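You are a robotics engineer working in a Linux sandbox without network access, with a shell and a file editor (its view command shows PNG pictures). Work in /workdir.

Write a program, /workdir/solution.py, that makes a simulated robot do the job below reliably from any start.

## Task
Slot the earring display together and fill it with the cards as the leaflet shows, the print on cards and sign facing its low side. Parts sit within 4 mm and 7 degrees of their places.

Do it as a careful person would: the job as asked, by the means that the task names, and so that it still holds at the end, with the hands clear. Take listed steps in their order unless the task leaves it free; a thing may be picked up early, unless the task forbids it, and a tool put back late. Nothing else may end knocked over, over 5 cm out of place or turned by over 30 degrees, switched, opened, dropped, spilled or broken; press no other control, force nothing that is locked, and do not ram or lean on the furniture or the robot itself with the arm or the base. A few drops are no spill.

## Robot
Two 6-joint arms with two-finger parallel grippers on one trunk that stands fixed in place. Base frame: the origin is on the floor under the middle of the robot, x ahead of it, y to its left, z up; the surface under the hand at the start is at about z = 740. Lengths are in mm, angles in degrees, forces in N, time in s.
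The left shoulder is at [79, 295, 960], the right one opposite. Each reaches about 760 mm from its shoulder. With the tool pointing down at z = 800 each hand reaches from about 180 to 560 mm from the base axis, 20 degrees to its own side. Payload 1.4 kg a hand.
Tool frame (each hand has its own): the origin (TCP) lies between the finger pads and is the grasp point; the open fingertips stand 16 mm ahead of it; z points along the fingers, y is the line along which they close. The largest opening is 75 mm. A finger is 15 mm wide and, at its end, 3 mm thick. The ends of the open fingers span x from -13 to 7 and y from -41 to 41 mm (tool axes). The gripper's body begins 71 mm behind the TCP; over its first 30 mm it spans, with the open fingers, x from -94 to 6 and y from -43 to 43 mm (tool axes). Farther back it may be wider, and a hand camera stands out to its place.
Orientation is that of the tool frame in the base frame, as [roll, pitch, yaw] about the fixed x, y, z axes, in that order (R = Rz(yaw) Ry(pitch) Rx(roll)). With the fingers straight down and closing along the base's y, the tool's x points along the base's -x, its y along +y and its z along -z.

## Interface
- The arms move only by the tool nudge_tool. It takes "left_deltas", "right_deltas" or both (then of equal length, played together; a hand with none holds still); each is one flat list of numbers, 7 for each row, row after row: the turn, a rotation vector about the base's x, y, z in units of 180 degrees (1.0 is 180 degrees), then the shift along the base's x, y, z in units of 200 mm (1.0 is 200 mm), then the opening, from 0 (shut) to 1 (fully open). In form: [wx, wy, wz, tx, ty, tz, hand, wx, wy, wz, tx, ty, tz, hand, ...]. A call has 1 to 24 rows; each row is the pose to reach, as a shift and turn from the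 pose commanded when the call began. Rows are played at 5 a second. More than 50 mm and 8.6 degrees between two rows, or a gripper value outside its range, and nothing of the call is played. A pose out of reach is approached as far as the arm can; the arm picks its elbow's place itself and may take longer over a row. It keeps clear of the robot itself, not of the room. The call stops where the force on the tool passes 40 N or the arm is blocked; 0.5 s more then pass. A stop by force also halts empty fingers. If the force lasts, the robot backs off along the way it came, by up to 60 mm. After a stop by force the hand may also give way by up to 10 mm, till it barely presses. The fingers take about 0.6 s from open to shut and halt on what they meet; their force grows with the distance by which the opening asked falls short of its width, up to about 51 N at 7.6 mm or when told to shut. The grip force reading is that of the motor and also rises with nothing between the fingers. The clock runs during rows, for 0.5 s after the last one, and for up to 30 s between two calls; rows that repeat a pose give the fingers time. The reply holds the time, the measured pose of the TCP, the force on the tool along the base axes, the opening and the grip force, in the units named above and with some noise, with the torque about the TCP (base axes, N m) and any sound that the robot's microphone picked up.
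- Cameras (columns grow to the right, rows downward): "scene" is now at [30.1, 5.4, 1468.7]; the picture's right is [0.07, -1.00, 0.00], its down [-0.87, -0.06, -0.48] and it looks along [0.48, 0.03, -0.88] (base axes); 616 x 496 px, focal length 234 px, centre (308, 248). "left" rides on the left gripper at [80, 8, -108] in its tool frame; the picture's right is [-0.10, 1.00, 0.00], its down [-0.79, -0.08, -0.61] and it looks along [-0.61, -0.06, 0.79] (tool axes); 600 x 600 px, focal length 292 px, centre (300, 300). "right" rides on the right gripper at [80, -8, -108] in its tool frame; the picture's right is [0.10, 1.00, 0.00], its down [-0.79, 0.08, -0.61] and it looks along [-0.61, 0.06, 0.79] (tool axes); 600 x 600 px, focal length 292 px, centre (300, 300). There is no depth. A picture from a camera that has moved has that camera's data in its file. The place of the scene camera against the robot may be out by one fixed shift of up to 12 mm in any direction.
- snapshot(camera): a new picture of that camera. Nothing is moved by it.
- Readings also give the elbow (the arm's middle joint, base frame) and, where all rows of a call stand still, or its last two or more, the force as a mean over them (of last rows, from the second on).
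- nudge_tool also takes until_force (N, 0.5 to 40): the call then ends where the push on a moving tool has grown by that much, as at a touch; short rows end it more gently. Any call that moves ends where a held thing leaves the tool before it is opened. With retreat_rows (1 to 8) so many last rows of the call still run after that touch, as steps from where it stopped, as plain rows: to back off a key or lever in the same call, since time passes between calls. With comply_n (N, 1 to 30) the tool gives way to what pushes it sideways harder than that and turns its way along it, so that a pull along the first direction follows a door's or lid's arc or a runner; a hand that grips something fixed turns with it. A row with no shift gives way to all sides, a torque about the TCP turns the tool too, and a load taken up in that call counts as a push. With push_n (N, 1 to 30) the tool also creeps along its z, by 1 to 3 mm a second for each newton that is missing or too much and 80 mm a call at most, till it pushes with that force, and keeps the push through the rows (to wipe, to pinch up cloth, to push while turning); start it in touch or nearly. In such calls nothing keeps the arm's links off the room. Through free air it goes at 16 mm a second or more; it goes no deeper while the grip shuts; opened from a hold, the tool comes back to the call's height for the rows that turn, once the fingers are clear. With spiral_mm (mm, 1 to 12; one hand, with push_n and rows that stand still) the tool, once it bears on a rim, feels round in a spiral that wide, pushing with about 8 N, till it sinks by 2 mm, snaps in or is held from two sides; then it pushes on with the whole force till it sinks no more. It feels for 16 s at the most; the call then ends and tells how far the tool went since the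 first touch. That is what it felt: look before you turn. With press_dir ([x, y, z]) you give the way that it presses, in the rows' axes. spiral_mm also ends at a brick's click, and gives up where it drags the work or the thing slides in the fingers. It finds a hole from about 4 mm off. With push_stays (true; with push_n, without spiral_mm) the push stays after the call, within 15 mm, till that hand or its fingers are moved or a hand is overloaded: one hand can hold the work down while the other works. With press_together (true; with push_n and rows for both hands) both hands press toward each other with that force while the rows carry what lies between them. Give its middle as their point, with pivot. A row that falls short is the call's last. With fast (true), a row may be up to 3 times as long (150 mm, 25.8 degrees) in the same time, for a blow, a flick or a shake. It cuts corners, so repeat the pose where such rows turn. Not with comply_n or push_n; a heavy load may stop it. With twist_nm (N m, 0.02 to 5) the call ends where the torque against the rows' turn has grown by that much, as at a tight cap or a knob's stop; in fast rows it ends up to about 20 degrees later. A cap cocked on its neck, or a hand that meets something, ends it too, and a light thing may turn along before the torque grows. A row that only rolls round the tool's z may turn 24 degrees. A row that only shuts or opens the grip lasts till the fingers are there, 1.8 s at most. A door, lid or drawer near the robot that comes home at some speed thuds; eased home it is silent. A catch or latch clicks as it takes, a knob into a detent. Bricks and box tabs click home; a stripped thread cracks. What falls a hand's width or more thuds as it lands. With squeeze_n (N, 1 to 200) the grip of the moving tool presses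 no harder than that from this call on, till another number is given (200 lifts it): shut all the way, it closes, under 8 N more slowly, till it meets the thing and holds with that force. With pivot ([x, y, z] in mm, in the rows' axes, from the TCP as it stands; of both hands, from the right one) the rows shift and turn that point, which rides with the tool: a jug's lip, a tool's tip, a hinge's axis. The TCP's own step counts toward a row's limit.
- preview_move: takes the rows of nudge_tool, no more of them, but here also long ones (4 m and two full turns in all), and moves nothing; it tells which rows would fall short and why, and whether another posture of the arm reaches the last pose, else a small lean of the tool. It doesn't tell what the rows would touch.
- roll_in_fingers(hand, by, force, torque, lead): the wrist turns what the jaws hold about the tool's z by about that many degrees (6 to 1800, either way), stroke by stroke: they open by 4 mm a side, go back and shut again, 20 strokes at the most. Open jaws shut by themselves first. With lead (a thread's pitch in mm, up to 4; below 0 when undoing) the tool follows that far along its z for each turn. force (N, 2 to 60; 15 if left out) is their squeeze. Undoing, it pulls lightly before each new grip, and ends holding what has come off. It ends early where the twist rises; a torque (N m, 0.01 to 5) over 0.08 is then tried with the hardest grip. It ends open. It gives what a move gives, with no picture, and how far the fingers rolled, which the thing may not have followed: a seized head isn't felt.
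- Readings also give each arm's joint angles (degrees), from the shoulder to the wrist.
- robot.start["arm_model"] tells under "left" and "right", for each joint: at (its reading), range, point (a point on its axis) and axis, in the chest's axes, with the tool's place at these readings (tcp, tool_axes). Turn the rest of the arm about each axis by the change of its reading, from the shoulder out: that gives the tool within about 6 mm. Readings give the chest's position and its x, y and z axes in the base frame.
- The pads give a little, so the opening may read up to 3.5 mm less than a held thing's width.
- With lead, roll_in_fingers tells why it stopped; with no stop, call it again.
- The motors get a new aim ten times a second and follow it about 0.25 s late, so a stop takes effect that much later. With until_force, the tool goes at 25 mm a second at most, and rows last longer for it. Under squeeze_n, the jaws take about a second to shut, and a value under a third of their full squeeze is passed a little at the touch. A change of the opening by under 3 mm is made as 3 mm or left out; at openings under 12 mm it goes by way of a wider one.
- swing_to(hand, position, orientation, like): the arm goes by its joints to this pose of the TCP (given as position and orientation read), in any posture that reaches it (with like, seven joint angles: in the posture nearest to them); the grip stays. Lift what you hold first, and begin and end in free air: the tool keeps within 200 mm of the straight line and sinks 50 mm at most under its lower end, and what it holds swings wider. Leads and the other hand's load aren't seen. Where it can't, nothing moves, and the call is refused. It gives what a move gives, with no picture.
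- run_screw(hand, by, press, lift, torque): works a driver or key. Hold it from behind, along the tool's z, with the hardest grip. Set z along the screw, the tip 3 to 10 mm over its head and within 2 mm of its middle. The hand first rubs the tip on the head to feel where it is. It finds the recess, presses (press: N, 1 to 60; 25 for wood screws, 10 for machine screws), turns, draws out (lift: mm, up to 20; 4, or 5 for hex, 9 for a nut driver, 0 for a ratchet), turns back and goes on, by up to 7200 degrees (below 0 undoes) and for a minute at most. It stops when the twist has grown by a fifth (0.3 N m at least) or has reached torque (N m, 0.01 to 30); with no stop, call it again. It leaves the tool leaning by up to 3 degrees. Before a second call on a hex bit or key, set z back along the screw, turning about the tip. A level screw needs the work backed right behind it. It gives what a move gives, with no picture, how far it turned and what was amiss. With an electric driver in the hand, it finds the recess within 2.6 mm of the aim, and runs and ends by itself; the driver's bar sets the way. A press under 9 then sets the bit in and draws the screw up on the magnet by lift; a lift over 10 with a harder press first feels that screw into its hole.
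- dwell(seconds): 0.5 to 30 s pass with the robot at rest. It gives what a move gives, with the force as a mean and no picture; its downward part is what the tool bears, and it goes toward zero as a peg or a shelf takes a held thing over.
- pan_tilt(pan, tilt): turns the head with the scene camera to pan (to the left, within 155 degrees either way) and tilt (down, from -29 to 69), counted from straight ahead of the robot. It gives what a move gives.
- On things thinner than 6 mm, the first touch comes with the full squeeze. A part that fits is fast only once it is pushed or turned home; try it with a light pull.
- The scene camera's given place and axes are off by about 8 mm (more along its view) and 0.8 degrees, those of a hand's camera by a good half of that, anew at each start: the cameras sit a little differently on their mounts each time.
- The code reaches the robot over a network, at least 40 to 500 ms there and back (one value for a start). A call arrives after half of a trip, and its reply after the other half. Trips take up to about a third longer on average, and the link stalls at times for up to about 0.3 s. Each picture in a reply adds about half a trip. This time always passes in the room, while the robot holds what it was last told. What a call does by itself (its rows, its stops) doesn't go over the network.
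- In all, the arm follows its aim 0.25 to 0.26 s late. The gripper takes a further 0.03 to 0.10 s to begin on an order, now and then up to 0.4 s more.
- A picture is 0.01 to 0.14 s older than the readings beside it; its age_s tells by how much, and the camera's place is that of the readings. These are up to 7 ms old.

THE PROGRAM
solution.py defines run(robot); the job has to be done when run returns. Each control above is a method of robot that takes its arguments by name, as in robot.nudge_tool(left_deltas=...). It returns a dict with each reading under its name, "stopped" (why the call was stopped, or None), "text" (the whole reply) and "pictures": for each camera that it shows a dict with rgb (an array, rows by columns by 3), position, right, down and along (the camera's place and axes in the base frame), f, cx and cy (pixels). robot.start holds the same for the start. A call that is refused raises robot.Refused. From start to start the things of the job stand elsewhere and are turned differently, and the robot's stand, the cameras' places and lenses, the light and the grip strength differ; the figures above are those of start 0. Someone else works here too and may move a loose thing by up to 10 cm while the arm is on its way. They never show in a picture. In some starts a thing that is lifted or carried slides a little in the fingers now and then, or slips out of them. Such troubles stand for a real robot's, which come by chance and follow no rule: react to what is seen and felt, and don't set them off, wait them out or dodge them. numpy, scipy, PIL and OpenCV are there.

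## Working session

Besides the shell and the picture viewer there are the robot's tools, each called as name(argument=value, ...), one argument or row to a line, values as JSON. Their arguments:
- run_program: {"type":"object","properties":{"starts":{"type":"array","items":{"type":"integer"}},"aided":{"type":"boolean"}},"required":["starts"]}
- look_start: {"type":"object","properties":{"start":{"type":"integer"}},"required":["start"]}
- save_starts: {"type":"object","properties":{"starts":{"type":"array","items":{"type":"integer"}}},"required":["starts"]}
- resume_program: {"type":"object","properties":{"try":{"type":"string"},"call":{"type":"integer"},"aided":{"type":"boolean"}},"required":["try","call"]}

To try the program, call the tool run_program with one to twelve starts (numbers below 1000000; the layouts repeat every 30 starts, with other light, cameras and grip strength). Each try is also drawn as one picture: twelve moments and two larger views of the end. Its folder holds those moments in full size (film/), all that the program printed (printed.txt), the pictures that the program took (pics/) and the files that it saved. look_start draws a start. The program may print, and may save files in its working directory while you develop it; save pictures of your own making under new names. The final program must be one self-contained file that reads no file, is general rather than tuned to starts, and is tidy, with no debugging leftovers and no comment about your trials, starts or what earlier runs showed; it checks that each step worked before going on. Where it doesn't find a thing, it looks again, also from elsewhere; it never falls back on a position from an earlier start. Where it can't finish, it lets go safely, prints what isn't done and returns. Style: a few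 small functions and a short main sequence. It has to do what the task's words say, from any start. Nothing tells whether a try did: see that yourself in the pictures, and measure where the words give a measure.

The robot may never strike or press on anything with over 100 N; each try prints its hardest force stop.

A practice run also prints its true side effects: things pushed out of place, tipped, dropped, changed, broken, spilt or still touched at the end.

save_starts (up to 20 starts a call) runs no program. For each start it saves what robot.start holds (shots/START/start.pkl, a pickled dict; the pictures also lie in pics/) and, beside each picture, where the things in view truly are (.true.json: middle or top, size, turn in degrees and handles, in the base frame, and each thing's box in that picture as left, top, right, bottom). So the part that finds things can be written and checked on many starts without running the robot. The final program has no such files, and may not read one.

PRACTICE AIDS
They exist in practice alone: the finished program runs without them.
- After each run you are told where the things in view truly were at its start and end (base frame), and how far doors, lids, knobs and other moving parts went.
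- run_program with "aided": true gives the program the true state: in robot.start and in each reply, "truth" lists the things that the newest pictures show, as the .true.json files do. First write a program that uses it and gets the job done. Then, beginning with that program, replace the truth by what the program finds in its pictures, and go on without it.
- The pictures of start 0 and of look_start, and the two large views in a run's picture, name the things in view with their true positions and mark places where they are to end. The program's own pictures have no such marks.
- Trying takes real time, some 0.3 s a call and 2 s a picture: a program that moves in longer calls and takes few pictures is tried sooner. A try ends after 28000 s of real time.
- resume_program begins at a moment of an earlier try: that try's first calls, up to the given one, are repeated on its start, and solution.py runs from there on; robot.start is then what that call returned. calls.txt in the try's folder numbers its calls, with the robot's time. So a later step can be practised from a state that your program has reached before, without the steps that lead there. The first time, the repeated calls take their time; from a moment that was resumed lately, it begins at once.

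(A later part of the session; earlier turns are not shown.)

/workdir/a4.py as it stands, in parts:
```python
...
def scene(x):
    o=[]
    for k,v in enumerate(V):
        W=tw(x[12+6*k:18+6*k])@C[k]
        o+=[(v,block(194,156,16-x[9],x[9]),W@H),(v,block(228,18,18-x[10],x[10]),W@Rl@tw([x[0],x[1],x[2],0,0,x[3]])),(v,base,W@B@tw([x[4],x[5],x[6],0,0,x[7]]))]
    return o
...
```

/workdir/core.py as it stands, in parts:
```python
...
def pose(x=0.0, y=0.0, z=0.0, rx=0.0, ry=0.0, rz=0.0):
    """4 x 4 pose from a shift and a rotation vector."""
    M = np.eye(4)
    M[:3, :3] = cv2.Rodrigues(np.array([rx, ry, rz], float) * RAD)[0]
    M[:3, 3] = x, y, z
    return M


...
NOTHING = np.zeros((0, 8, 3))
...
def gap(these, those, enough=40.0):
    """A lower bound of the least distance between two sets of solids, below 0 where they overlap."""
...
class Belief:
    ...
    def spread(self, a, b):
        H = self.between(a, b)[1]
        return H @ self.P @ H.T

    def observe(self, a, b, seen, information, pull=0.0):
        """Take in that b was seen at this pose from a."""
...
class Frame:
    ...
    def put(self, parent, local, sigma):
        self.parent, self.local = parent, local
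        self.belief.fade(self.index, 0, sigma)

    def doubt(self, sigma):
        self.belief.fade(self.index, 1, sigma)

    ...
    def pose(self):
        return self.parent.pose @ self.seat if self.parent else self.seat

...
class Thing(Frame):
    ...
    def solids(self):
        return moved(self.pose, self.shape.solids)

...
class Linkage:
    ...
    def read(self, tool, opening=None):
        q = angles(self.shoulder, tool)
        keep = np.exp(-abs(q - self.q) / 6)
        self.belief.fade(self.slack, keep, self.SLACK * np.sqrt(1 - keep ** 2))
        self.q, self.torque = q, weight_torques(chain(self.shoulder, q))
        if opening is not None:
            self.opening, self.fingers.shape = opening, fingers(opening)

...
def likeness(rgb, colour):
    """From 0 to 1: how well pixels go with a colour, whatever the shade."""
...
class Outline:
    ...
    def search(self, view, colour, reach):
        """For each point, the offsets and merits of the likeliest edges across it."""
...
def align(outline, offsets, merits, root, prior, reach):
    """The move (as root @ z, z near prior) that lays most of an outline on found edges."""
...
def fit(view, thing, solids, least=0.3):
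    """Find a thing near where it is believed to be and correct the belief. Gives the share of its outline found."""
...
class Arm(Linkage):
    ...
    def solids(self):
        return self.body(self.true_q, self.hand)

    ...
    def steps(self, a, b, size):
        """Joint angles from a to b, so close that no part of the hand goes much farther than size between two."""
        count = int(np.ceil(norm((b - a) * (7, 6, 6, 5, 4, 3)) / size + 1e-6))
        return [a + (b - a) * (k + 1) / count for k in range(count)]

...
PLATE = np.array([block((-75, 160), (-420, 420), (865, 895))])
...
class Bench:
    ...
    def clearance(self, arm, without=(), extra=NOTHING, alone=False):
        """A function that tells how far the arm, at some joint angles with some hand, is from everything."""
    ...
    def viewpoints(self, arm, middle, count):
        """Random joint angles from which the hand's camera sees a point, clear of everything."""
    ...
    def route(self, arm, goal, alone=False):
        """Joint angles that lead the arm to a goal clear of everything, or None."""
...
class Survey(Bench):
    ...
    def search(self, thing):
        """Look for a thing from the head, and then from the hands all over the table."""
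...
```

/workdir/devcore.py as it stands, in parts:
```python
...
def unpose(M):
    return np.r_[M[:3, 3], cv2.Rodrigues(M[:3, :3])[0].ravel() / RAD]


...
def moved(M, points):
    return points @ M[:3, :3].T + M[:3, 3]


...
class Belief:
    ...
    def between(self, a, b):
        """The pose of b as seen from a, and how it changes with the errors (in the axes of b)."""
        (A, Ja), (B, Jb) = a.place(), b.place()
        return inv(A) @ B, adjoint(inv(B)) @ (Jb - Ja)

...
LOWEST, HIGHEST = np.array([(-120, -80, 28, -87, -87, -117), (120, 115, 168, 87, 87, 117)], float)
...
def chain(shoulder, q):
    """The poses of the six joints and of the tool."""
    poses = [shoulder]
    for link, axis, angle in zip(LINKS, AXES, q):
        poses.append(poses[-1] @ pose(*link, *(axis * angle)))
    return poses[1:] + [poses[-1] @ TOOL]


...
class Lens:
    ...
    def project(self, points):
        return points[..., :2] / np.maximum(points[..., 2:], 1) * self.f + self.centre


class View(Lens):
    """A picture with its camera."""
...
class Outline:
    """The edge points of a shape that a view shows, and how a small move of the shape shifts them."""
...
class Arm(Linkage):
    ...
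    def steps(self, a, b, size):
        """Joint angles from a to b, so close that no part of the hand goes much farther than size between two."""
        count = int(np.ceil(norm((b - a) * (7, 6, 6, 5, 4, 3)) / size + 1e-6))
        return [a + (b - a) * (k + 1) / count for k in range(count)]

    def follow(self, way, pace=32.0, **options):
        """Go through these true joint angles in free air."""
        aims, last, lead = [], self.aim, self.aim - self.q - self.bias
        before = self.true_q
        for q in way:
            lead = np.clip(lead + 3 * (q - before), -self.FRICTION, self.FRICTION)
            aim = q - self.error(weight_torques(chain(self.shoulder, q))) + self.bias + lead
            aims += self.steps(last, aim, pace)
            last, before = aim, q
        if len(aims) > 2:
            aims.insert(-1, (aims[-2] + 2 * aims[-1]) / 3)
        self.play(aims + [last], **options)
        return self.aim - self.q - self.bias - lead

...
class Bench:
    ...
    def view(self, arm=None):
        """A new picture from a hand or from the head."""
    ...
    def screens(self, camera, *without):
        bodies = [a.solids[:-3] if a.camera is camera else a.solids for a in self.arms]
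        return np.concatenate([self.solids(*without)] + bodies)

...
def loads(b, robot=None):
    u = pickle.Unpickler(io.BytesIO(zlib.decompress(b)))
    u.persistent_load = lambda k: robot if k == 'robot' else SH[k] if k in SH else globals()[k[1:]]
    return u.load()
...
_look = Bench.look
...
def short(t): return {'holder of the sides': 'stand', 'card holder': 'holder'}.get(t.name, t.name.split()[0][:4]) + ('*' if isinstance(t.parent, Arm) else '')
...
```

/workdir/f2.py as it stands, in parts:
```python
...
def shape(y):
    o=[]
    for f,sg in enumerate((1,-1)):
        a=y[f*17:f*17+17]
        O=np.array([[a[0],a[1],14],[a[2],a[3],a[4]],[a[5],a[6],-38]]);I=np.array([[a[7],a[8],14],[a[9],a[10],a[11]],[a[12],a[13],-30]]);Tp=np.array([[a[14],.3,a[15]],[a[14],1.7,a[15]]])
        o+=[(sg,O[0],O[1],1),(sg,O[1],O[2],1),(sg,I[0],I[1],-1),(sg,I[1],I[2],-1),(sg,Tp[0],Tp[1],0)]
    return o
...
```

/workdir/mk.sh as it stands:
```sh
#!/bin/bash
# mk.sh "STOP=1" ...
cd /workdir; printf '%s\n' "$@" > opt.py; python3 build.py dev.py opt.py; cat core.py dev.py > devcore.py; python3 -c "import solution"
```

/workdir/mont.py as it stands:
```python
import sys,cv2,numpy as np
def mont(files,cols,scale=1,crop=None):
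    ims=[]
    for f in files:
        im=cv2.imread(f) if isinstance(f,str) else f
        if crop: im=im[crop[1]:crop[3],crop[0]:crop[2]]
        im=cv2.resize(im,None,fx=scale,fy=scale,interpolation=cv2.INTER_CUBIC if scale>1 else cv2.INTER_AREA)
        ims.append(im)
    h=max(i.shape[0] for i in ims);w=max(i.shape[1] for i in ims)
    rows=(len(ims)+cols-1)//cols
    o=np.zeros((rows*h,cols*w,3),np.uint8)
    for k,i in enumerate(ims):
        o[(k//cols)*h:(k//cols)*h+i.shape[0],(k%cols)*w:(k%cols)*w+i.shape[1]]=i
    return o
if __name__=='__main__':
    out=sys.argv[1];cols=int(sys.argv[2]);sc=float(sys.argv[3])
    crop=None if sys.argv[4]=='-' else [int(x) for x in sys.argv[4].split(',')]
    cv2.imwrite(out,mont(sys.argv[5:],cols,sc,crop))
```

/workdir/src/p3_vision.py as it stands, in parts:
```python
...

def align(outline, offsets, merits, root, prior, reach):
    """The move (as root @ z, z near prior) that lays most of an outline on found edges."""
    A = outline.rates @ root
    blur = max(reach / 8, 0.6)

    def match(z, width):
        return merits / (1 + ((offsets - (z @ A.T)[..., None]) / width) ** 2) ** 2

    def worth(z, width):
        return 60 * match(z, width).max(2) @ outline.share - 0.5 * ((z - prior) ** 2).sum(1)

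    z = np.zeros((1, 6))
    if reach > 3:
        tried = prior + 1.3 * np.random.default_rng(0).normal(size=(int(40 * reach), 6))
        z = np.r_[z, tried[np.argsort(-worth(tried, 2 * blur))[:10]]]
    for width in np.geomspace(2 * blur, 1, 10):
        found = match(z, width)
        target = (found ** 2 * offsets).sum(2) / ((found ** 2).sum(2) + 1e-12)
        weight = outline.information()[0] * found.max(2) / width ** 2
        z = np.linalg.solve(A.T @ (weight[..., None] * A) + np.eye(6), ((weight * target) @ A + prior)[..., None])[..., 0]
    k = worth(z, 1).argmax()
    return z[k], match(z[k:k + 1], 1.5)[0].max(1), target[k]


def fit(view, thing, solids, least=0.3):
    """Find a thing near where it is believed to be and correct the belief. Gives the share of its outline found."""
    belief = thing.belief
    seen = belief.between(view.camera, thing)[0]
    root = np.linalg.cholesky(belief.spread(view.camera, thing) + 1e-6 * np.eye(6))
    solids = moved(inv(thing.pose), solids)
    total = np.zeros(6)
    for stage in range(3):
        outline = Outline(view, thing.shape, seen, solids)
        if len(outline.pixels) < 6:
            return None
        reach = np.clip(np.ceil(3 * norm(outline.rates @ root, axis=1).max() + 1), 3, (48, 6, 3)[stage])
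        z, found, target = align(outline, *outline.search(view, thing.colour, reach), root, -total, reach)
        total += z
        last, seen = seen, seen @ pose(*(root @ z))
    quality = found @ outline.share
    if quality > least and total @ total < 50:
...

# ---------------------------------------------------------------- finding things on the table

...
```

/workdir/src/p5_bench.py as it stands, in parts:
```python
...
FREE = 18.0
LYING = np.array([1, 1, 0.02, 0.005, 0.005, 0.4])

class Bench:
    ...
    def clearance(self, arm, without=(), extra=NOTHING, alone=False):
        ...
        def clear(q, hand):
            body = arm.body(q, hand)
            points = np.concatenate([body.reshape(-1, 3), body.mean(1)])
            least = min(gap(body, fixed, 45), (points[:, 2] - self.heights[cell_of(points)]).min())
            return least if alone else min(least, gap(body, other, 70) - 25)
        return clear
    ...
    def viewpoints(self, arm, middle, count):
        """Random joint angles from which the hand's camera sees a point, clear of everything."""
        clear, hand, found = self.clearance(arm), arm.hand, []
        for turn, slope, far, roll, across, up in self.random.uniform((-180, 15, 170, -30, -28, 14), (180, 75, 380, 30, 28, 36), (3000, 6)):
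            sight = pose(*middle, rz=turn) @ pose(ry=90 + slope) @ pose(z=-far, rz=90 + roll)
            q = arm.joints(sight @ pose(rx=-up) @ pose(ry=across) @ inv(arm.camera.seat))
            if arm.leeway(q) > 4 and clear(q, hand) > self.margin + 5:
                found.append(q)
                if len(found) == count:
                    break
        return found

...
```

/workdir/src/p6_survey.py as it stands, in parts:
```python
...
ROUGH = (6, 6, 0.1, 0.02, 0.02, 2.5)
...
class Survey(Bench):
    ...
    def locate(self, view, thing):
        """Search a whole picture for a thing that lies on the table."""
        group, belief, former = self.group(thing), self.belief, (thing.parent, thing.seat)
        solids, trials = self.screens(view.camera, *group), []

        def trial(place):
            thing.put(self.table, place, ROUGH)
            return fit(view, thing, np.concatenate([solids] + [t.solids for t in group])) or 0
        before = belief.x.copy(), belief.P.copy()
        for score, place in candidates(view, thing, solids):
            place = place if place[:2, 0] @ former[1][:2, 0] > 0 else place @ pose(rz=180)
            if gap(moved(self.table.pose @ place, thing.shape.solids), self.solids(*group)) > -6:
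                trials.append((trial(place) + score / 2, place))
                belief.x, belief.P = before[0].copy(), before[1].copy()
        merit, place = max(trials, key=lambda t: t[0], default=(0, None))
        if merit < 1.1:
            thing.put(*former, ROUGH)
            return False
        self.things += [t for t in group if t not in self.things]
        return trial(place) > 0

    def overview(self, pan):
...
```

```bash
cd /workdir && ls runs/009_start0; cat runs/009_start0/log.txt; cat runs/009_start0/calls.txt | cut -c1-150
```

```text
calls.txt
ckfail.z
film
film.png
log.txt
pics
printed.txt
solution.py
STEP 0 finding the parts call 0 t 0 real 0 cpu 0
 1 t4 go left n1 q[55.0 -8.0 98.0 72.0 0.0 0.0] err[-0.4 -0.1 -0.1 -0.1 0.3 -0.5] bias[0.2 0.1 0.0 0.1 -0.1 0.2]
 2 t10 go right n1 q[-55.0 -8.0 98.0 72.0 0.0 0.0] err[0.1 -0.3 0.2 -0.0 -0.1 0.1] bias[-0.1 0.2 -0.1 0.0 0.1 -0.1]
 4 t11 locate base True [540.7 -66.4 0.3]
 4 t11 locate holder of the sides True [478.7 -313.9 -28.4]
 4 t11 locate card holder True [494.6 167.0 -103.5]
 4 t11 locate rail True [348.9 -4.8 84.5]
 4 t11 locate rail True [274.5 -84.6 98.4]
 4 t11 locate rail True [347.5 366.5 31.4]
Traceback (most recent call last):
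  File "solution.py", line 1416, in run
    steps[k][1](*steps[k][2]); k += 1
    ~~~~~~~~~~~^^^^^^^^^^^^^^
  File "solution.py", line 966, in survey
    self.watch(arm, thing, elsewhere=True)
    ~~~~~~~~~~^^^^^^^^^^^^^^^^^^^^^^^^^^^^
  File "solution.py", line 795, in watch
    raise Trouble(f"no way to look at the {thing.name}")
<run_path>.Trouble: no way to look at the card holder

1 4.5 s nudge_tool
2 9.9 s nudge_tool
3 11.3 s pan_tilt
4 11.7 s snapshot
```

```bash
cd /workdir && wc -l core.py && cat > x.py <<'E'
from devcore import *
d,k,n=loads(open('runs/009_start0/ckfail.z','rb').read())
a=d.left;t0=time.time()
V=d.viewpoints(a,d.holder.solids.mean((0,1)),40);print(len(V),time.time()-t0)
c=d.clearance(a);print(c(a.true_q,a.hand),gap(a.solids,PLATE,100))
for q in V[:5]:
    t0=time.time();print(q,c(q,a.hand),d.route(a,q) is not None,time.time()-t0)
    print([round(c(x,a.hand)) for x in a.steps(a.true_q,q,40)])
E
python3 x.py
```

```text
1341 core.py
0 1.1290860176086426
45.0 100.0
```

```bash
cd /workdir && sed -i 's/gap(body, fixed, 45)/gap(body, fixed, 50)/; s/gap(body, other, 70) - 25)/gap(body, other, 75) - 25)/' src/p5_bench.py && ./mk.sh STOP=1 && python3 x.py
```

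```text
40 0.06885695457458496
50.0 100.0
[ -6.04  34.39  68.82  73.36  -0.34 -21.54] 50.0 True 0.021346092224121094
[50, 50, 50, 50, 50, 50, 50, 50, 50, 50, 50, 50, 50, 50]
[-30.92  24.65 102.85  41.38  46.63 -70.9 ] 50.0 True 0.027518272399902344
[50, 50, 50, 50, 48, 50, 50, 50, 50, 50, 50, 50, 50, 50, 50, 50, 50, 50]
[  6.46   9.59 110.57  42.87 -51.09  34.24] 50.0 True 0.018524646759033203
[50, 50, 44, 50, 50, 50, 50, 50, 50, 50, 50, 50]
[-35.32  38.57  70.45  61.93  21.24 -51.22] 50.0 True 0.033296823501586914
[50, 50, 50, 50, 50, 50, 50, 50, 50, 50, 50, 50, 50, 50, 50, 50, 50, 50, 50]
[ -6.55  34.05  77.37  47.22 -20.16  58.32] 50.0 True 0.02367854118347168
[50, 50, 50, 50, 50, 50, 50, 50, 50, 50, 50, 50, 50, 50, 50]
```

run_program(
  starts=[0],
)

```text
start 0: the program ran to its end; ended at 56 s after 18 calls; force stops 0; side effects: none; picture: runs/010_start0/film.png
truly, at the start (base frame, mm): display base middle [545.0, -68.0, 751.0], turned 180.0 degrees; stepped side middle [492.0, -315.0, 834.0], turned -119.0 degrees; stepped side middle [467.0, -361.0, 834.0], turned -119.0 degrees; slotted rail middle [368.0, 364.0, 749.0], turned 31.0 degrees; slotted rail middle [291.0, -85.0, 749.0], turned -82.0 degrees; slotted rail middle [366.0, -6.0, 749.0], turned -96.0 degrees; green earring card middle [510.0, 166.0, 775.0], turned -104.0 degrees; green earring card middle [471.0, 244.0, 775.0], turned -104.0 degrees; green earring card middle [550.0, 88.0, 775.0], turned -104.0 degrees; yellow earring card middle [438.0, 116.0, 775.0], turned -104.0 degrees; yellow earring card middle [583.0, 215.0, 775.0], turned -104.0 degrees; yellow earring card middle [527.0, 230.0, 775.0], turned -104.0 degrees; red earring card middle [567.0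, 151.0, 775.0], turned -104.0 degrees; red earring card middle [494.0, 102.0, 775.0], turned -104.0 degrees; red earring card middle [454.0, 180.0, 775.0], turned -104.0 degrees; card holder middle [514.0, 165.0, 748.0], turned -104.0 degrees
truly, at the end (base frame, mm): display base middle [545.0, -68.0, 751.0], turned 180.0 degrees; stepped side middle [492.0, -315.0, 834.0], turned -119.0 degrees; stepped side middle [467.0, -361.0, 834.0], turned -119.0 degrees; slotted rail middle [368.0, 364.0, 749.0], turned 31.0 degrees; slotted rail middle [291.0, -85.0, 749.0], turned -82.0 degrees; slotted rail middle [366.0, -6.0, 749.0], turned -96.0 degrees; green earring card middle [510.0, 166.0, 775.0], turned -104.0 degrees; green earring card middle [471.0, 244.0, 775.0], turned -104.0 degrees; green earring card middle [550.0, 88.0, 775.0], turned -104.0 degrees; yellow earring card middle [438.0, 116.0, 775.0], turned -104.0 degrees; yellow earring card middle [583.0, 215.0, 775.0], turned -104.0 degrees; yellow earring card middle [527.0, 230.0, 775.0], turned -104.0 degrees; red earring card middle [567.0, 151.0, 775.0], turned -104.0 degrees; red earring card middle [494.0, 102.0, 775.0], turned -104.0 degrees; red earring card middle [454.0, 180.0, 775.0], turned -104.0 degrees; blue sign middle [517.0, -270.0, 768.0], turned 151.0 degrees
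FAILED in 0 finding the parts Refused('row 15 steps farther than a row can; nothing moved')
```

```bash
cd /workdir && python3 - <<'E'
s=open('src/p4_arm.py').read()
s=s.replace('''        count = int(np.ceil(norm((b - a) * (7, 6, 6, 5, 4, 3)) / size + 1e-6))
''','''        turn = abs(b - a)[[0, 4, 5]].sum() + abs((b - a)[1:4].sum())
        count = int(max(norm((b - a) * (9, 8, 6, 5, 4, 3)) / size, turn / 8)) + 1
''')
open('src/p4_arm.py','w').write(s)
E
cat > x.py <<'E'
from devcore import *
d,k,n=loads(open('runs/009_start0/ckfail.z','rb').read())
a=d.left;r=np.random.default_rng(0);m=[]
for i in range(300):
    p,q=r.uniform(LOWEST,HIGHEST,(2,6));q=p+(q-p)*r.choice([0,.3,1],6);S=[chain(a.shoulder,x)[-1] for x in [p]+a.steps(p,q,32)]
    m+=[(norm((A-B)[:3,3]),norm(unpose(inv(A)@B)[3:])) for A,B in zip(S,S[1:])]
print(np.max(m,0),np.mean(m,0))
E
./mk.sh STOP=1; python3 x.py; cat runs/010_start0/log.txt | head -30
```

```text
[55.22  7.78] [21.61  4.34]
STEP 0 finding the parts call 0 t 0 real 0 cpu 0
 1 t4 go left n1 q[55.0 -8.0 98.0 72.0 0.0 0.0] err[-0.4 -0.1 -0.1 -0.1 0.3 -0.5] bias[0.2 0.1 0.0 0.1 -0.1 0.2]
 2 t10 go right n1 q[-55.0 -8.0 98.0 72.0 0.0 0.0] err[0.1 -0.2 -0.0 0.0 -0.2 0.2] bias[-0.0 0.1 0.0 -0.0 0.1 -0.1]
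 4 t11 locate base True [539.6 -67.0 0.6]
 4 t11 locate holder of the sides True [478.2 -314.1 -28.2]
 4 t11 locate card holder True [492.6 167.9 -103.4]
 4 t11 locate rail True [273.7 -85.1 98.5]
 4 t11 locate rail True [347.3 -4.5 84.5]
 4 t11 locate rail True [345.0 367.1 32.1]
 6 t26 go left n3 q[-39.4 34.5 91.7 32.6 34.9 -37.3] err[0.4 -0.3 0.6 -0.2 -0.7 0.7] bias[0.0 0.2 -0.2 0.1 0.2 -0.1]
 7 t26 look left holder0 base67
 8 t31 go left n3 q[-44.2 42.8 77.2 25.4 6.5 -26.0] err[0.2 -0.2 -0.0 -0.3 0.3 -0.2] bias[-0.1 0.3 -0.2 0.3 0.1 -0.0]
 9 t31 look left base89 stand36 holder58 side42 side52 sign47
 10 t35 go left n1 q[-47.4 43.5 75.7 69.4 58.4 -93.2] err[-0.1 0.7 -0.3 0.4 -0.3 -0.0] bias[-0.1 -0.0 -0.1 -0.0 0.3 -0.0]
 11 t35 look left holder59 base0 rail73
 12 t41 go left n3 q[-44.2 43.4 83.4 18.0 20.4 -0.9] err[-0.1 -0.3 0.2 -0.4 0.5 0.5] bias[-0.0 0.1 -0.2 0.2 0.0 -0.0]
 13 t41 look left base70 stand64 holder55 side0 side48 sign54
 15 t49 go left n1 q[55.0 -8.0 98.0 72.0 0.0 0.0] err[-0.1 0.1 -0.3 0.1 0.4 -0.0] bias[0.1 0.1 -0.1 0.2 -0.1 -0.0]
 16 t55 go right n1 q[20.2 16.3 118.0 31.4 -38.9 82.6] err[-0.3 0.2 -0.1 0.2 0.7 -0.3] bias[0.1 0.0 0.0 -0.1 -0.3 0.1]
 17 t55 look right stand64 side61 side56 sign46
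Traceback (most recent call last):
  File "solution.py", line 1416, in run
    steps[k][1](*steps[k][2]); k += 1
    ~~~~~~~~~~~^^^^^^^^^^^^^^
  File "solution.py", line 966, in survey
    self.watch(arm, thing, elsewhere=True)
    ~~~~~~~~~~^^^^^^^^^^^^^^^^^^^^^^^^^^^^
  File "solution.py", line 794, in watch
    return self.go(arm, way)
           ~~~~~~~^^^^^^^^^^
```

```bash
cd /workdir && sed -i 's/def follow(self, way, pace=32.0/def follow(self, way, pace=27.0/' src/p4_arm.py && ./mk.sh STOP=1 && cat > lk.py <<'E'
# lk.py RUN n n n [-c crop thing] : replay looks and overlay
from devcore import *
import devcore,glob
from mont import mont
devcore.SAVE=False
def load(run,n):
    run=glob.glob(f'runs/{int(run):03d}_*')[0] if run.isdigit() else glob.glob('runs/*'+run)[0]
    d,who,p=loads(open(f'{run}/look{int(n):04d}.z','rb').read());p['rgb']=cv2.imdecode(p['rgb'],1)
    return d,View(p,d.head if who=='scene' else getattr(d,who).camera),who
def overlay(d,view,sc=1.5,crop=None,dots=True):
    im=np.ascontiguousarray(np.clip(view.rgb,0,255).astype(np.uint8)[:,:,::-1]);o0=np.zeros(2)
    if crop is not None:
        c=view.project(moved(inv(view.camera.pose),crop[0]));h=crop[1];o0=np.clip(c-h,0,np.array(im.shape[1::-1])-2*h).astype(int);im=im[o0[1]:o0[1]+2*h,o0[0]:o0[0]+2*h]
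    im=cv2.resize(im,None,fx=sc,fy=sc,interpolation=cv2.INTER_CUBIC)
    for t in d.things*dots:
        o=Outline(view,t.shape,t.belief.between(view.camera,t)[0],moved(inv(t.pose),d.screens(view.camera)))
        for u in (o.pixels+.5-o0)*sc:
            if 0<=u[1]<im.shape[0] and 0<=u[0]<im.shape[1]: im[int(u[1]),int(u[0])]=(255,0,255) if t.colour in('white','green') else (255,255,0)
    return im
if __name__=='__main__':
    A=[a for a in sys.argv[2:] if a[0]!='-'];F={a[1]:a[2:] for a in sys.argv[2:] if a[0]=='-'};ims=[]
    for n in A:
        d,v,who=load(sys.argv[1],n)
        if 'b' not in F: r=devcore._look(d,v);print(n,who,' '.join(f'{short(t)}{q*100:.0f}' for t,q in r.items() if q is not None))
        crop=None;sc=float(F.get('s',1))
        if 'c' in F:
            t=next((a.held for a in d.arms if a.held),d.base) if 't' not in F else eval('d.'+F['t']);crop=(moved(t.pose,np.array(eval(F.get('p','0,0,10')))),int(F['c']));sc=300*sc/crop[1]
        ims.append(overlay(d,v,sc,crop,'n' not in F))
    cv2.imwrite('v/a.png',mont(ims,int(F.get('w',2))))
E
python3 lk.py 10 7 9 11 13
```

```text
7 left holder0 base68
9 left base88 stand36 holder56 side41 side51 sign43
11 left holder58 base0 rail68
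13 left base70 stand63 holder56 side0 side49 sign49
```

View /workdir/v/a.png

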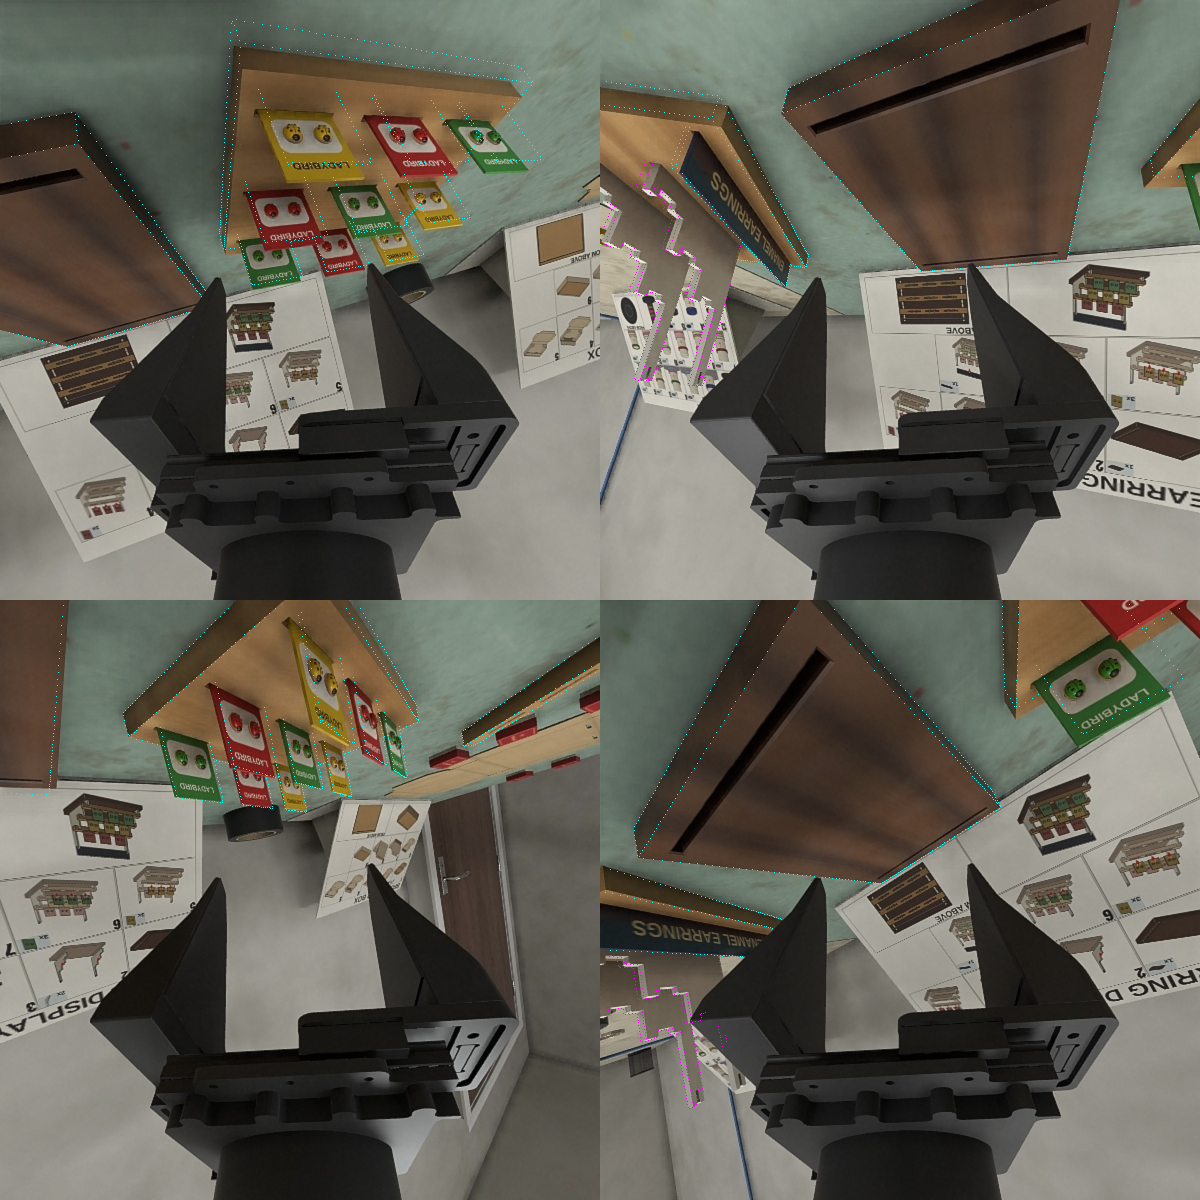

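```bash
cd /workdir && cat > x.py <<'E'
from lk import *
d,view,who=load('10',7);thing=d.holder
fit(view,d.left.fingers,NOTHING,.6)
belief=d.belief
seen = belief.between(view.camera, thing)[0]
root = np.linalg.cholesky(belief.spread(view.camera, thing) + 1e-6 * np.eye(6));print(np.sqrt((root@root.T).diagonal()))
solids = moved(inv(thing.pose), d.screens(view.camera));total=np.zeros(6)
for stage in range(4):
    outline = Outline(view, thing.shape, seen, solids)
    reach = np.clip(np.ceil(3 * norm(outline.rates @ root, axis=1).max() + 1), 3, (48, 6, 3,3)[stage])
    z, found, target = align(outline, *outline.search(view, thing.colour, reach), root, -total, reach)
    total += z;print(reach,norm(outline.rates @ root, axis=1).max(),z,root@z,found@outline.share)
    last, seen = seen, seen @ pose(*(root @ z))
print(d.belief.x[d.head.index],np.sqrt(d.belief.P.diagonal())[d.head.index])
for t in [d.base,d.stand,d.holder]+d.rails: print(t.name,np.sqrt(belief.spread(d.base,t).diagonal()),np.sqrt(belief.spread(d.table,t).diagonal()))
from PIL import Image
f=sorted(glob.glob('runs/010_start0/pics/*scene.png'))[-1];print(f)
import json
p=json.load(open(f[:-4]+'.json'));print(p)
p=dict(rgb=np.array(Image.open(f))[...,:3],f=p['f'],cx=p['cx'],cy=p['cy'])
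cv2.imwrite('v/a.png',overlay(d,View(p,d.head),5)[160*5:330*5,180*5:470*5])
E
python3 x.py
```

```text
[19.71 20.52 18.75  3.54  2.93  2.71]
48.0 77.81052930781124 [ 0.64  0.37 -0.1   0.52  0.6   0.07] [12.69 12.01  4.73  2.52 -0.77  0.05] 0.29322616030315585
6.0 79.78842368030054 [ 0.01 -0.15  0.35 -0.31 -0.46  0.37] [ 0.13 -2.88  2.53 -0.65 -0.48  0.16] 0.2540858409969925
3.0 82.58839610214575 [-0.   -0.01 -0.01  0.14  0.04 -0.18] [-0.03 -0.12 -0.17  0.18 -0.   -0.03] 0.26174338189609364
3.0 82.73347359851627 [ 0.   -0.    0.    0.04  0.   -0.06] [ 0.   -0.08 -0.02  0.05 -0.01 -0.01] 0.2615384928801736
[-2.57 13.79 -5.85  0.28  0.04 -0.23] [4.3  4.04 2.75 0.26 0.27 0.35]
base [0. 0. 0. 0. 0. 0.] [2.51 2.61 0.1  0.02 0.02 0.52]
holder of the sides [1.8  1.16 0.17 0.03 0.03 0.55] [2.98 2.92 0.1  0.02 0.02 0.54]
card holder [0.99 1.76 0.16 0.03 0.03 0.65] [2.49 2.75 0.1  0.02 0.02 0.64]
rail [1.63 0.95 0.17 0.03 0.03 0.57] [2.51 2.47 0.1  0.02 0.02 0.57]
rail [1.22 1.   0.16 0.03 0.03 0.65] [2.39 2.42 0.1  0.02 0.02 0.65]
rail [3.12 1.36 0.22 0.03 0.03 0.48] [3.31 2.73 0.1  0.02 0.02 0.47]
runs/010_start0/pics/005_scene.png
{'position': [31.8, 0.1, 1470.1], 'right': [0.0013, -1.0, 0.0], 'down': [-0.8663, -0.0011, -0.4995], 'along': [0.4995, 0.0006, -0.8663], 'f': 233.9, 'cx': 308.0, 'cy': 248.0, 'age_s': 0.116}
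```

View /workdir/v/a.png

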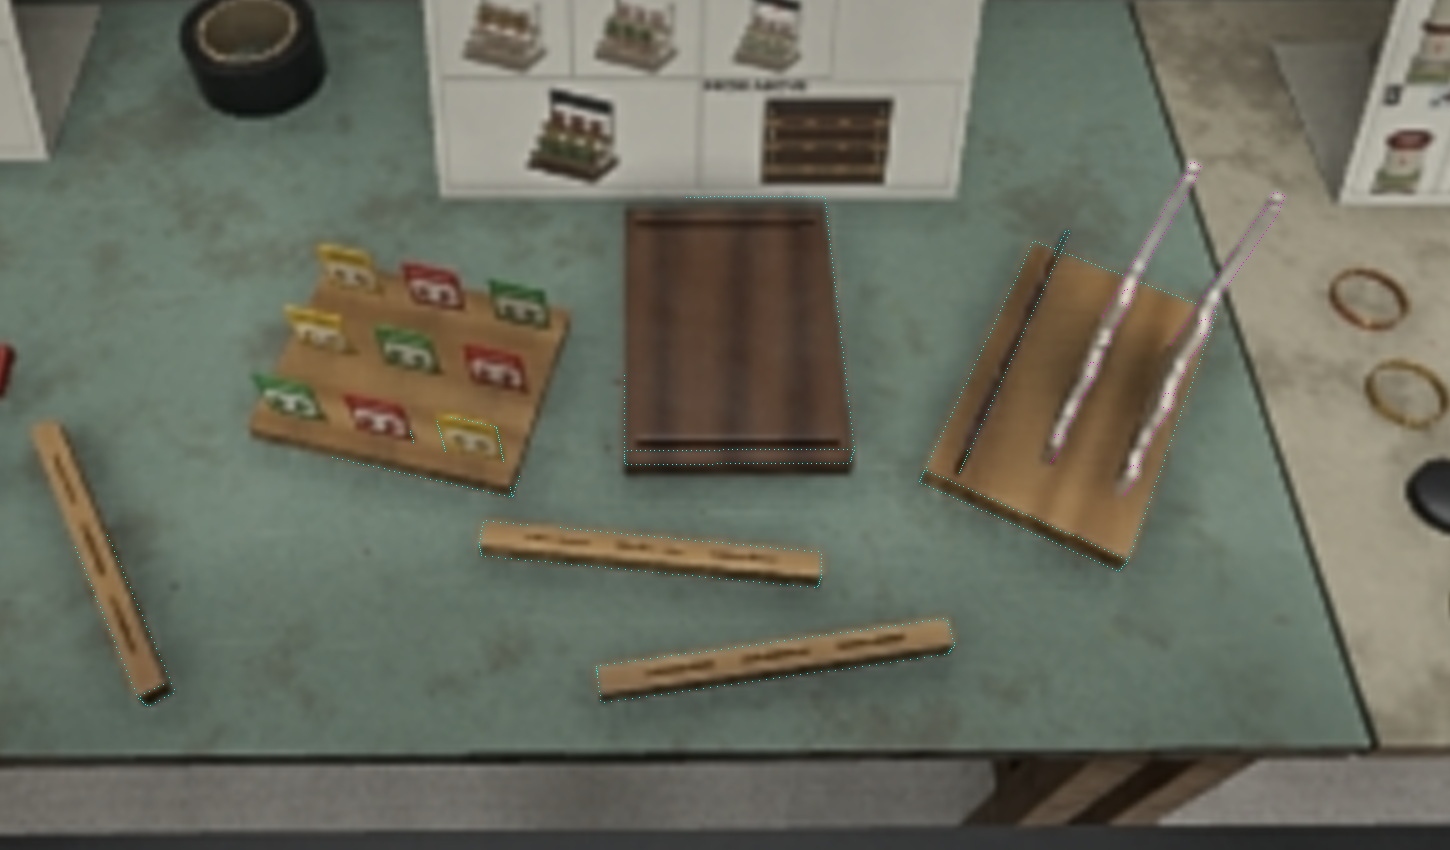

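```bash
cd /workdir && python3 - <<'E'
s=open('src/p3_vision.py').read()
old=s[s.index('def align('):s.index('# ---------------------------------------------------------------- finding things on the table')]
new='''def align(outline, offsets, merits, root, prior, reach):
    """The moves (as root @ z, z near prior) that lay most of an outline on found edges, the best first."""
    A = outline.rates @ root
    blur = max(reach / 8, 0.6)

    def match(z, width):
        return merits / (1 + ((offsets - (z @ A.T)[..., None]) / width) ** 2) ** 2

    def worth(z, width):
        return 60 * match(z, width).max(2) @ outline.share - 0.5 * ((z - prior) ** 2).sum(1)

    z = np.zeros((1, 6))
    if reach > 3:
        tried = prior + 1.3 * np.random.default_rng(0).normal(size=(int(40 * reach), 6))
        z = np.r_[z, tried[np.argsort(-worth(tried, 2 * blur))[:int(6 + reach ** 2 / 20)]]]
    for width in np.geomspace(1.3 * blur + 0.4, 1, 10):
        found = match(z, width)
        target = (found ** 2 * offsets).sum(2) / ((found ** 2).sum(2) + 1e-12)
        weight = outline.information()[0] * found.max(2) / width ** 2
        z = np.linalg.solve(A.T @ (weight[..., None] * A) + np.eye(6), ((weight * target) @ A + prior)[..., None])[..., 0]
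    found, chosen = match(z, 1.5).max(2), []
    for k in np.argsort(-worth(z, 1)):
        if len(chosen) < 1 + reach // 7 and all(abs(A @ (z[k] - z[other])).max() > 3 for other in chosen):
            chosen.append(k)
    return [(z[k], found[k], target[k]) for k in chosen]


def fit(view, thing, solids, least=0.3):
    """Find a thing near where it is believed to be and correct the belief. Gives the share of its outline found."""
    belief = thing.belief
    root = np.linalg.cholesky(belief.spread(view.camera, thing) + 1e-6 * np.eye(6))
    solids = moved(inv(thing.pose), solids)

    def refine(seen, total, limits):
        outline = Outline(view, thing.shape, seen, solids)
        if len(outline.pixels) >= 6:
            reach = np.clip(np.ceil(3 * norm(outline.rates @ root, axis=1).max() + 1), 3, limits[0])
            for z, found, target in align(outline, *outline.search(view, thing.colour, reach), root, -total, reach):
                if len(limits) > 1:
                    yield from refine(seen @ pose(*(root @ z)), total + z, limits[1 if reach > 6 else -1:])
                else:
                    yield found @ outline.share, (total + z) @ (total + z), seen, outline, found, target
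    results = list(refine(belief.between(view.camera, thing)[0], np.zeros(6), (60, 6, 6, 3)))
    if not results:
        return None
    quality, surprise, seen, outline, found, target = max(results, key=lambda r: 120 * r[0] - r[1])
    if quality < least or surprise > 50:
        return 0.0
    weight, information = outline.information(found)
    belief.observe(view.camera, thing, seen, information, outline.rates.T @ (weight * target))
    return quality


'''
s=s.replace(old,new)
open('src/p3_vision.py','w').write(s)
s=open('src/p6_survey.py').read()
s=s.replace('''            thing.put(self.table, place, ROUGH)
            return fit(''','''            thing.put(self.table, place, 10 * np.array(ROUGH))
            belief.observe(view.camera, thing, belief.between(view.camera, thing)[0], np.diag([0.06, 0.06, 0, 0, 0, 0.2]))
            return fit(''').replace("10 * np.array(ROUGH)","40 * LYING")
s=s.replace('''        return trial(place) > 0
''','''        trial(place)
        thing.doubt(3 * LYING)
        return True
''')
open('src/p6_survey.py','w').write(s)
s=open('src/p5_bench.py').read()
s=s.replace("LYING = np.array([1, 1, 0.02, 0.005, 0.005, 0.4])","LYING = np.array([1, 1, 0.003, 0.001, 0.001, 0.4])")
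open('src/p5_bench.py','w').write(s)
E
./mk.sh STOP=1; time python3 lk.py 10 7 9 11 13
```

```text
7 left holder37 base45
9 left base88 stand36 holder58 side44 side52 sign45
11 left holder58 base0 rail68
13 left base70 stand64 holder56 side0 side49 sign49
real	0m2.774s
user	0m3.167s
sys	0m0.241s
```

```bash
cd /workdir && cat > x.py <<'E'
from lk import *
d,view,who=load('10',7);thing=d.holder
fit(view,d.left.fingers,NOTHING,.6)
print(fit(view,thing,d.screens(view.camera)))
cv2.imwrite('v/a.png',overlay(d,view,3)[:900,400:1800])
print([(p,view.rgb[p[1],p[0]],likeness(view.rgb[p[1],p[0]],'wood')) for p in [(350,70),(350,95),(232,150),(350,50),(260,90),(480,100)]])
E
python3 x.py
```

```text
0.3666533549021428
[((350, 70), array([93.8, 72.8, 45.8], dtype=float32), np.float32(0.9999908)), ((350, 95), array([127.42,  92.74,  58.63], dtype=float32), np.float32(0.9982495)), ((232, 150), array([66.85, 53.76, 37.48], dtype=float32), np.float32(0.9580688)), ((350, 50), array([ 90.01, 101.01,  90.71], dtype=float32), np.float32(0.0686847)), ((260, 90), array([105.7,  77.7,  47.7], dtype=float32), np.float32(0.99892044)), ((480, 100), array([141.5 , 105.51,  67.49], dtype=float32), np.float32(0.9997969))]
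```

View /workdir/v/a.png

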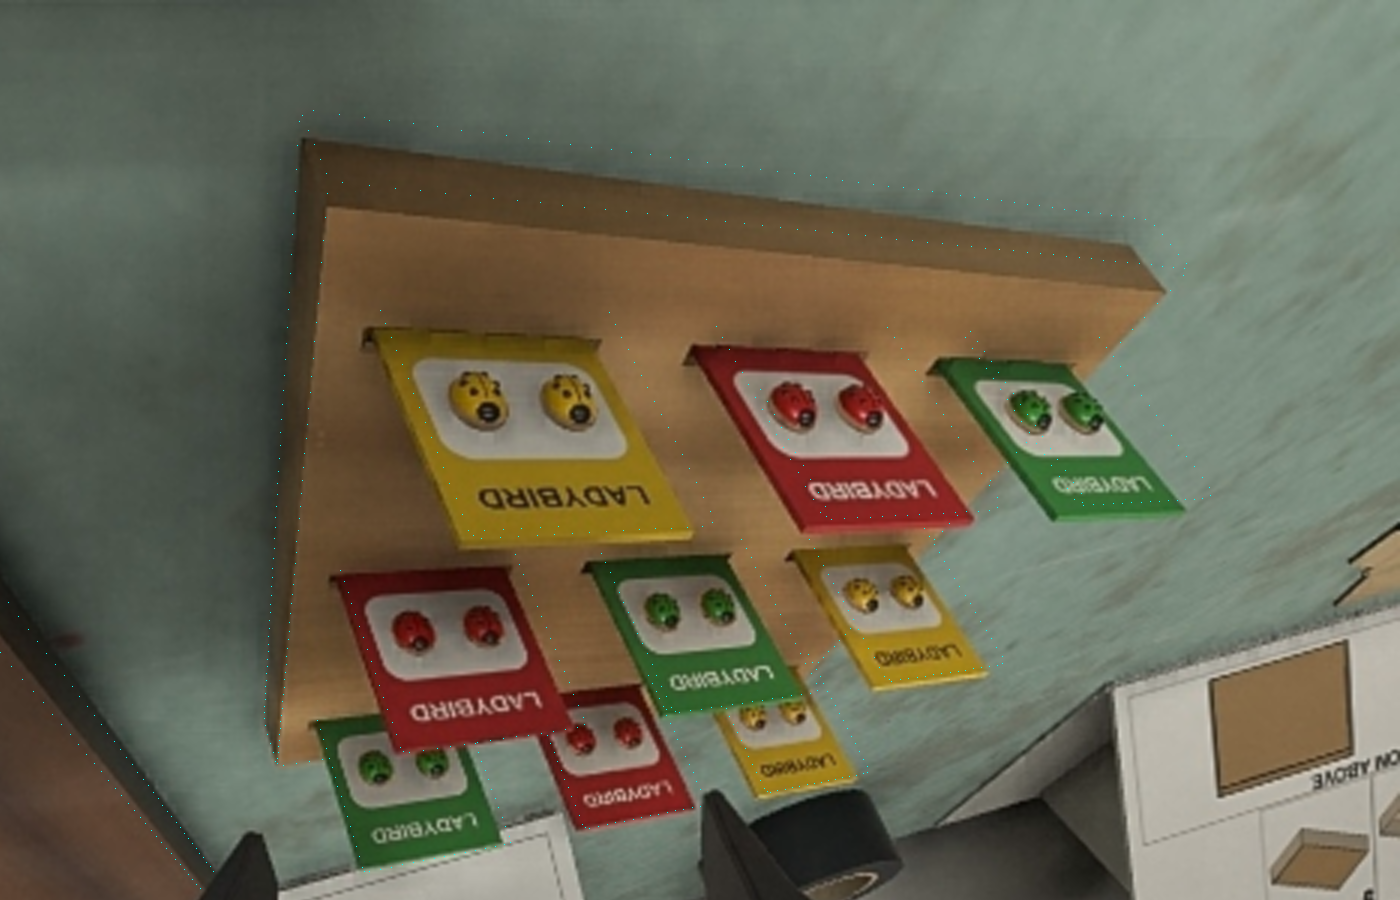

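```bash
cd /workdir && cat > x.py <<'E'
from lk import *
d,view,who=load('10',7);thing=d.holder
fit(view,d.left.fingers,NOTHING,.6)
belief=d.belief
seen = belief.between(view.camera, thing)[0]
root = np.linalg.cholesky(belief.spread(view.camera, thing) + 1e-6 * np.eye(6));print(np.sqrt((root@root.T).diagonal()))
solids = moved(inv(thing.pose), d.screens(view.camera));total=np.zeros(6)
o = Outline(view, thing.shape, seen, solids)
of,me=o.search(view, thing.colour, 60)
for e in np.unique(o.edge):
    k=np.nonzero(o.edge==e)[0];m=k[len(k)//2];print(e,len(k),o.share[k].sum().round(2),o.crease[m],o.pixels[m],o.across[m],of[m,:6],me[m,:6])
for z,f,t in align(o,of,me,root,-total,60): print(z,root@z,f@o.share)
E
python3 x.py
```

```text
[19.71 20.52 18.75  3.54  2.93  2.71]
0 5 0.06 False [572.74  43.42] [ 0.81 -0.58] [ -3.97 -11.63  47.72  55.98  39.07  -7.23] [0.02 0.01 0.01 0.01 0.01 0.01]
3 41 0.17 True [489.46  33.06] [-0.21  0.98] [45.01 49.66 58.13 58.89 39.44 41.45] [0.13 0.11 0.09 0.09 0.03 0.03]
4 16 0.1 False [321.24 215.85] [0.08 1.  ] [ 14.49 -47.41 -49.64  35.95 -48.5   16.93] [0.99 0.88 0.49 0.34 0.31 0.3 ]
5 24 0.13 False [484.93 142.16] [0.69 0.73] [-30.63 -34.34 -13.32 -16.86  13.34  -2.58] [0.9  0.6  0.25 0.22 0.2  0.17]
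7 5 0.06 False [236.16 214.44] [-0.97  0.25] [  7.94  14.15  10.14  12.28 -38.88 -21.  ] [0.71 0.67 0.57 0.47 0.26 0.23]
8 48 0.18 True [249.48 156.64] [-0.99 -0.17] [ 15.42 -55.09  18.54 -57.89 -48.67 -59.96] [0.9  0.68 0.55 0.45 0.37 0.32]
9 26 0.13 False [515.03  21.49] [ 0.24 -0.97] [-57.98 -56.56 -51.6  -53.39 -24.83 -22.48] [0.12 0.07 0.05 0.04 0.03 0.02]
11 46 0.18 False [243.25 140.53] [-0.99 -0.14] [  7.88  16.03 -36.54  10.91 -17.63 -18.28] [0.7  0.6  0.34 0.19 0.13 0.13]
[ 0.64  0.42 -0.17  0.36  0.59  0.28] [12.55 12.84  4.44  2.36 -0.73  0.09] 0.29328500517290246
[ 0.62  0.51 -0.31  0.11  0.63  0.62] [12.2  14.49  3.82  2.13 -0.58  0.15] 0.29239342628876624
[ 0.66  0.28  0.04  0.74  0.58 -0.19] [13.03 10.42  5.41  2.7  -0.89  0.02] 0.2933882902955505
[ 0.67  0.21  0.15  0.88  0.53 -0.35] [13.28  9.26  5.86  2.79 -1.01  0.01] 0.29196124393988254
[ 0.7   0.98 -0.61  0.25  0.58 -0.23] [13.71 24.05  6.48  3.6  -1.2  -0.47] 0.2875095110577973
[ 0.6   0.62 -0.48 -0.11  0.72  0.9 ] [11.73 16.45  3.08  1.99 -0.35  0.17] 0.28894082328432785
[ 0.56  0.86 -1.06  0.11  0.39 -0.  ] [10.95 20.59 -1.25  2.55 -1.28 -0.04] 0.2861958868720183
[ 0.62 -0.07  0.27  0.54  0.5   0.43] [12.13  3.36  3.53  1.48 -0.61  0.37] 0.2726107610263113
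[ 0.61 -0.31  0.48  0.47  0.36  0.67] [11.95 -1.25  2.97  0.81 -0.62  0.52] 0.27517614630416176
```

```bash
cd /workdir && python3 - <<'E'
s=open('src/p3_vision.py').read()
s=s.replace("np.zeros(6), (60, 6, 6, 3)))","np.zeros(6), (100, 6, 6, 3)))").replace("[:int(6 + reach ** 2 / 20)]","[:int(6 + reach ** 2 / 40)]")
s=s.replace("limits[1 if reach > 6 else -1:])","(20, 6, 3) if reach > 40 else limits[1 if reach > 6 else -1:])").replace("(100, 6, 6, 3)","(100, 6, 3)").replace("1 + reach // 7","1 + reach // 12")
s=s.replace('''    def refine(seen, total, limits):
''','''    def refine(seen, total, limit):
''').replace("3, limits[0])","3, limit)").replace('''                if len(limits) > 1:
                    yield from refine(seen @ pose(*(root @ z)), total + z, (20, 6, 3) if reach > 40 else limits[1 if reach > 6 else -1:])
''','''                if limit > 3:
                    yield from refine(seen @ pose(*(root @ z)), total + z, 20 if reach > 40 else 6 if reach > 6 else 3)
''').replace("np.zeros(6), (100, 6, 3)))","np.zeros(6), 100))")
open('src/p3_vision.py','w').write(s)
s=open('src/p5_bench.py').read()
s=s.replace("self.random.uniform((-180, 15, 170, -30, -28, 14), (180, 75, 380, 30, 28, 36), (3000, 6))","self.random.uniform(least, (180, 75, 380, 30, 28, 36), (3000, 6))")
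s=s.replace('''        clear, hand, found = self.clearance(arm), arm.hand, []
''','''        clear, hand, found = self.clearance(arm), arm.hand, []
        least = (-180, 15, 170, -30, -28, 14) if self.margin == FREE else (-180, 30, 270, -30, -28, 14)
''')
open('src/p5_bench.py','w').write(s)
E
./mk.sh STOP=1; time python3 lk.py 10 7 9 11 13
```

```text
7 left holder74 base52
9 left base88 stand36 holder56 side45 side52 sign45
11 left holder58 base0 rail68
13 left base70 stand64 holder56 side0 side49 sign49
real	0m2.991s
user	0m4.457s
sys	0m0.269s
```

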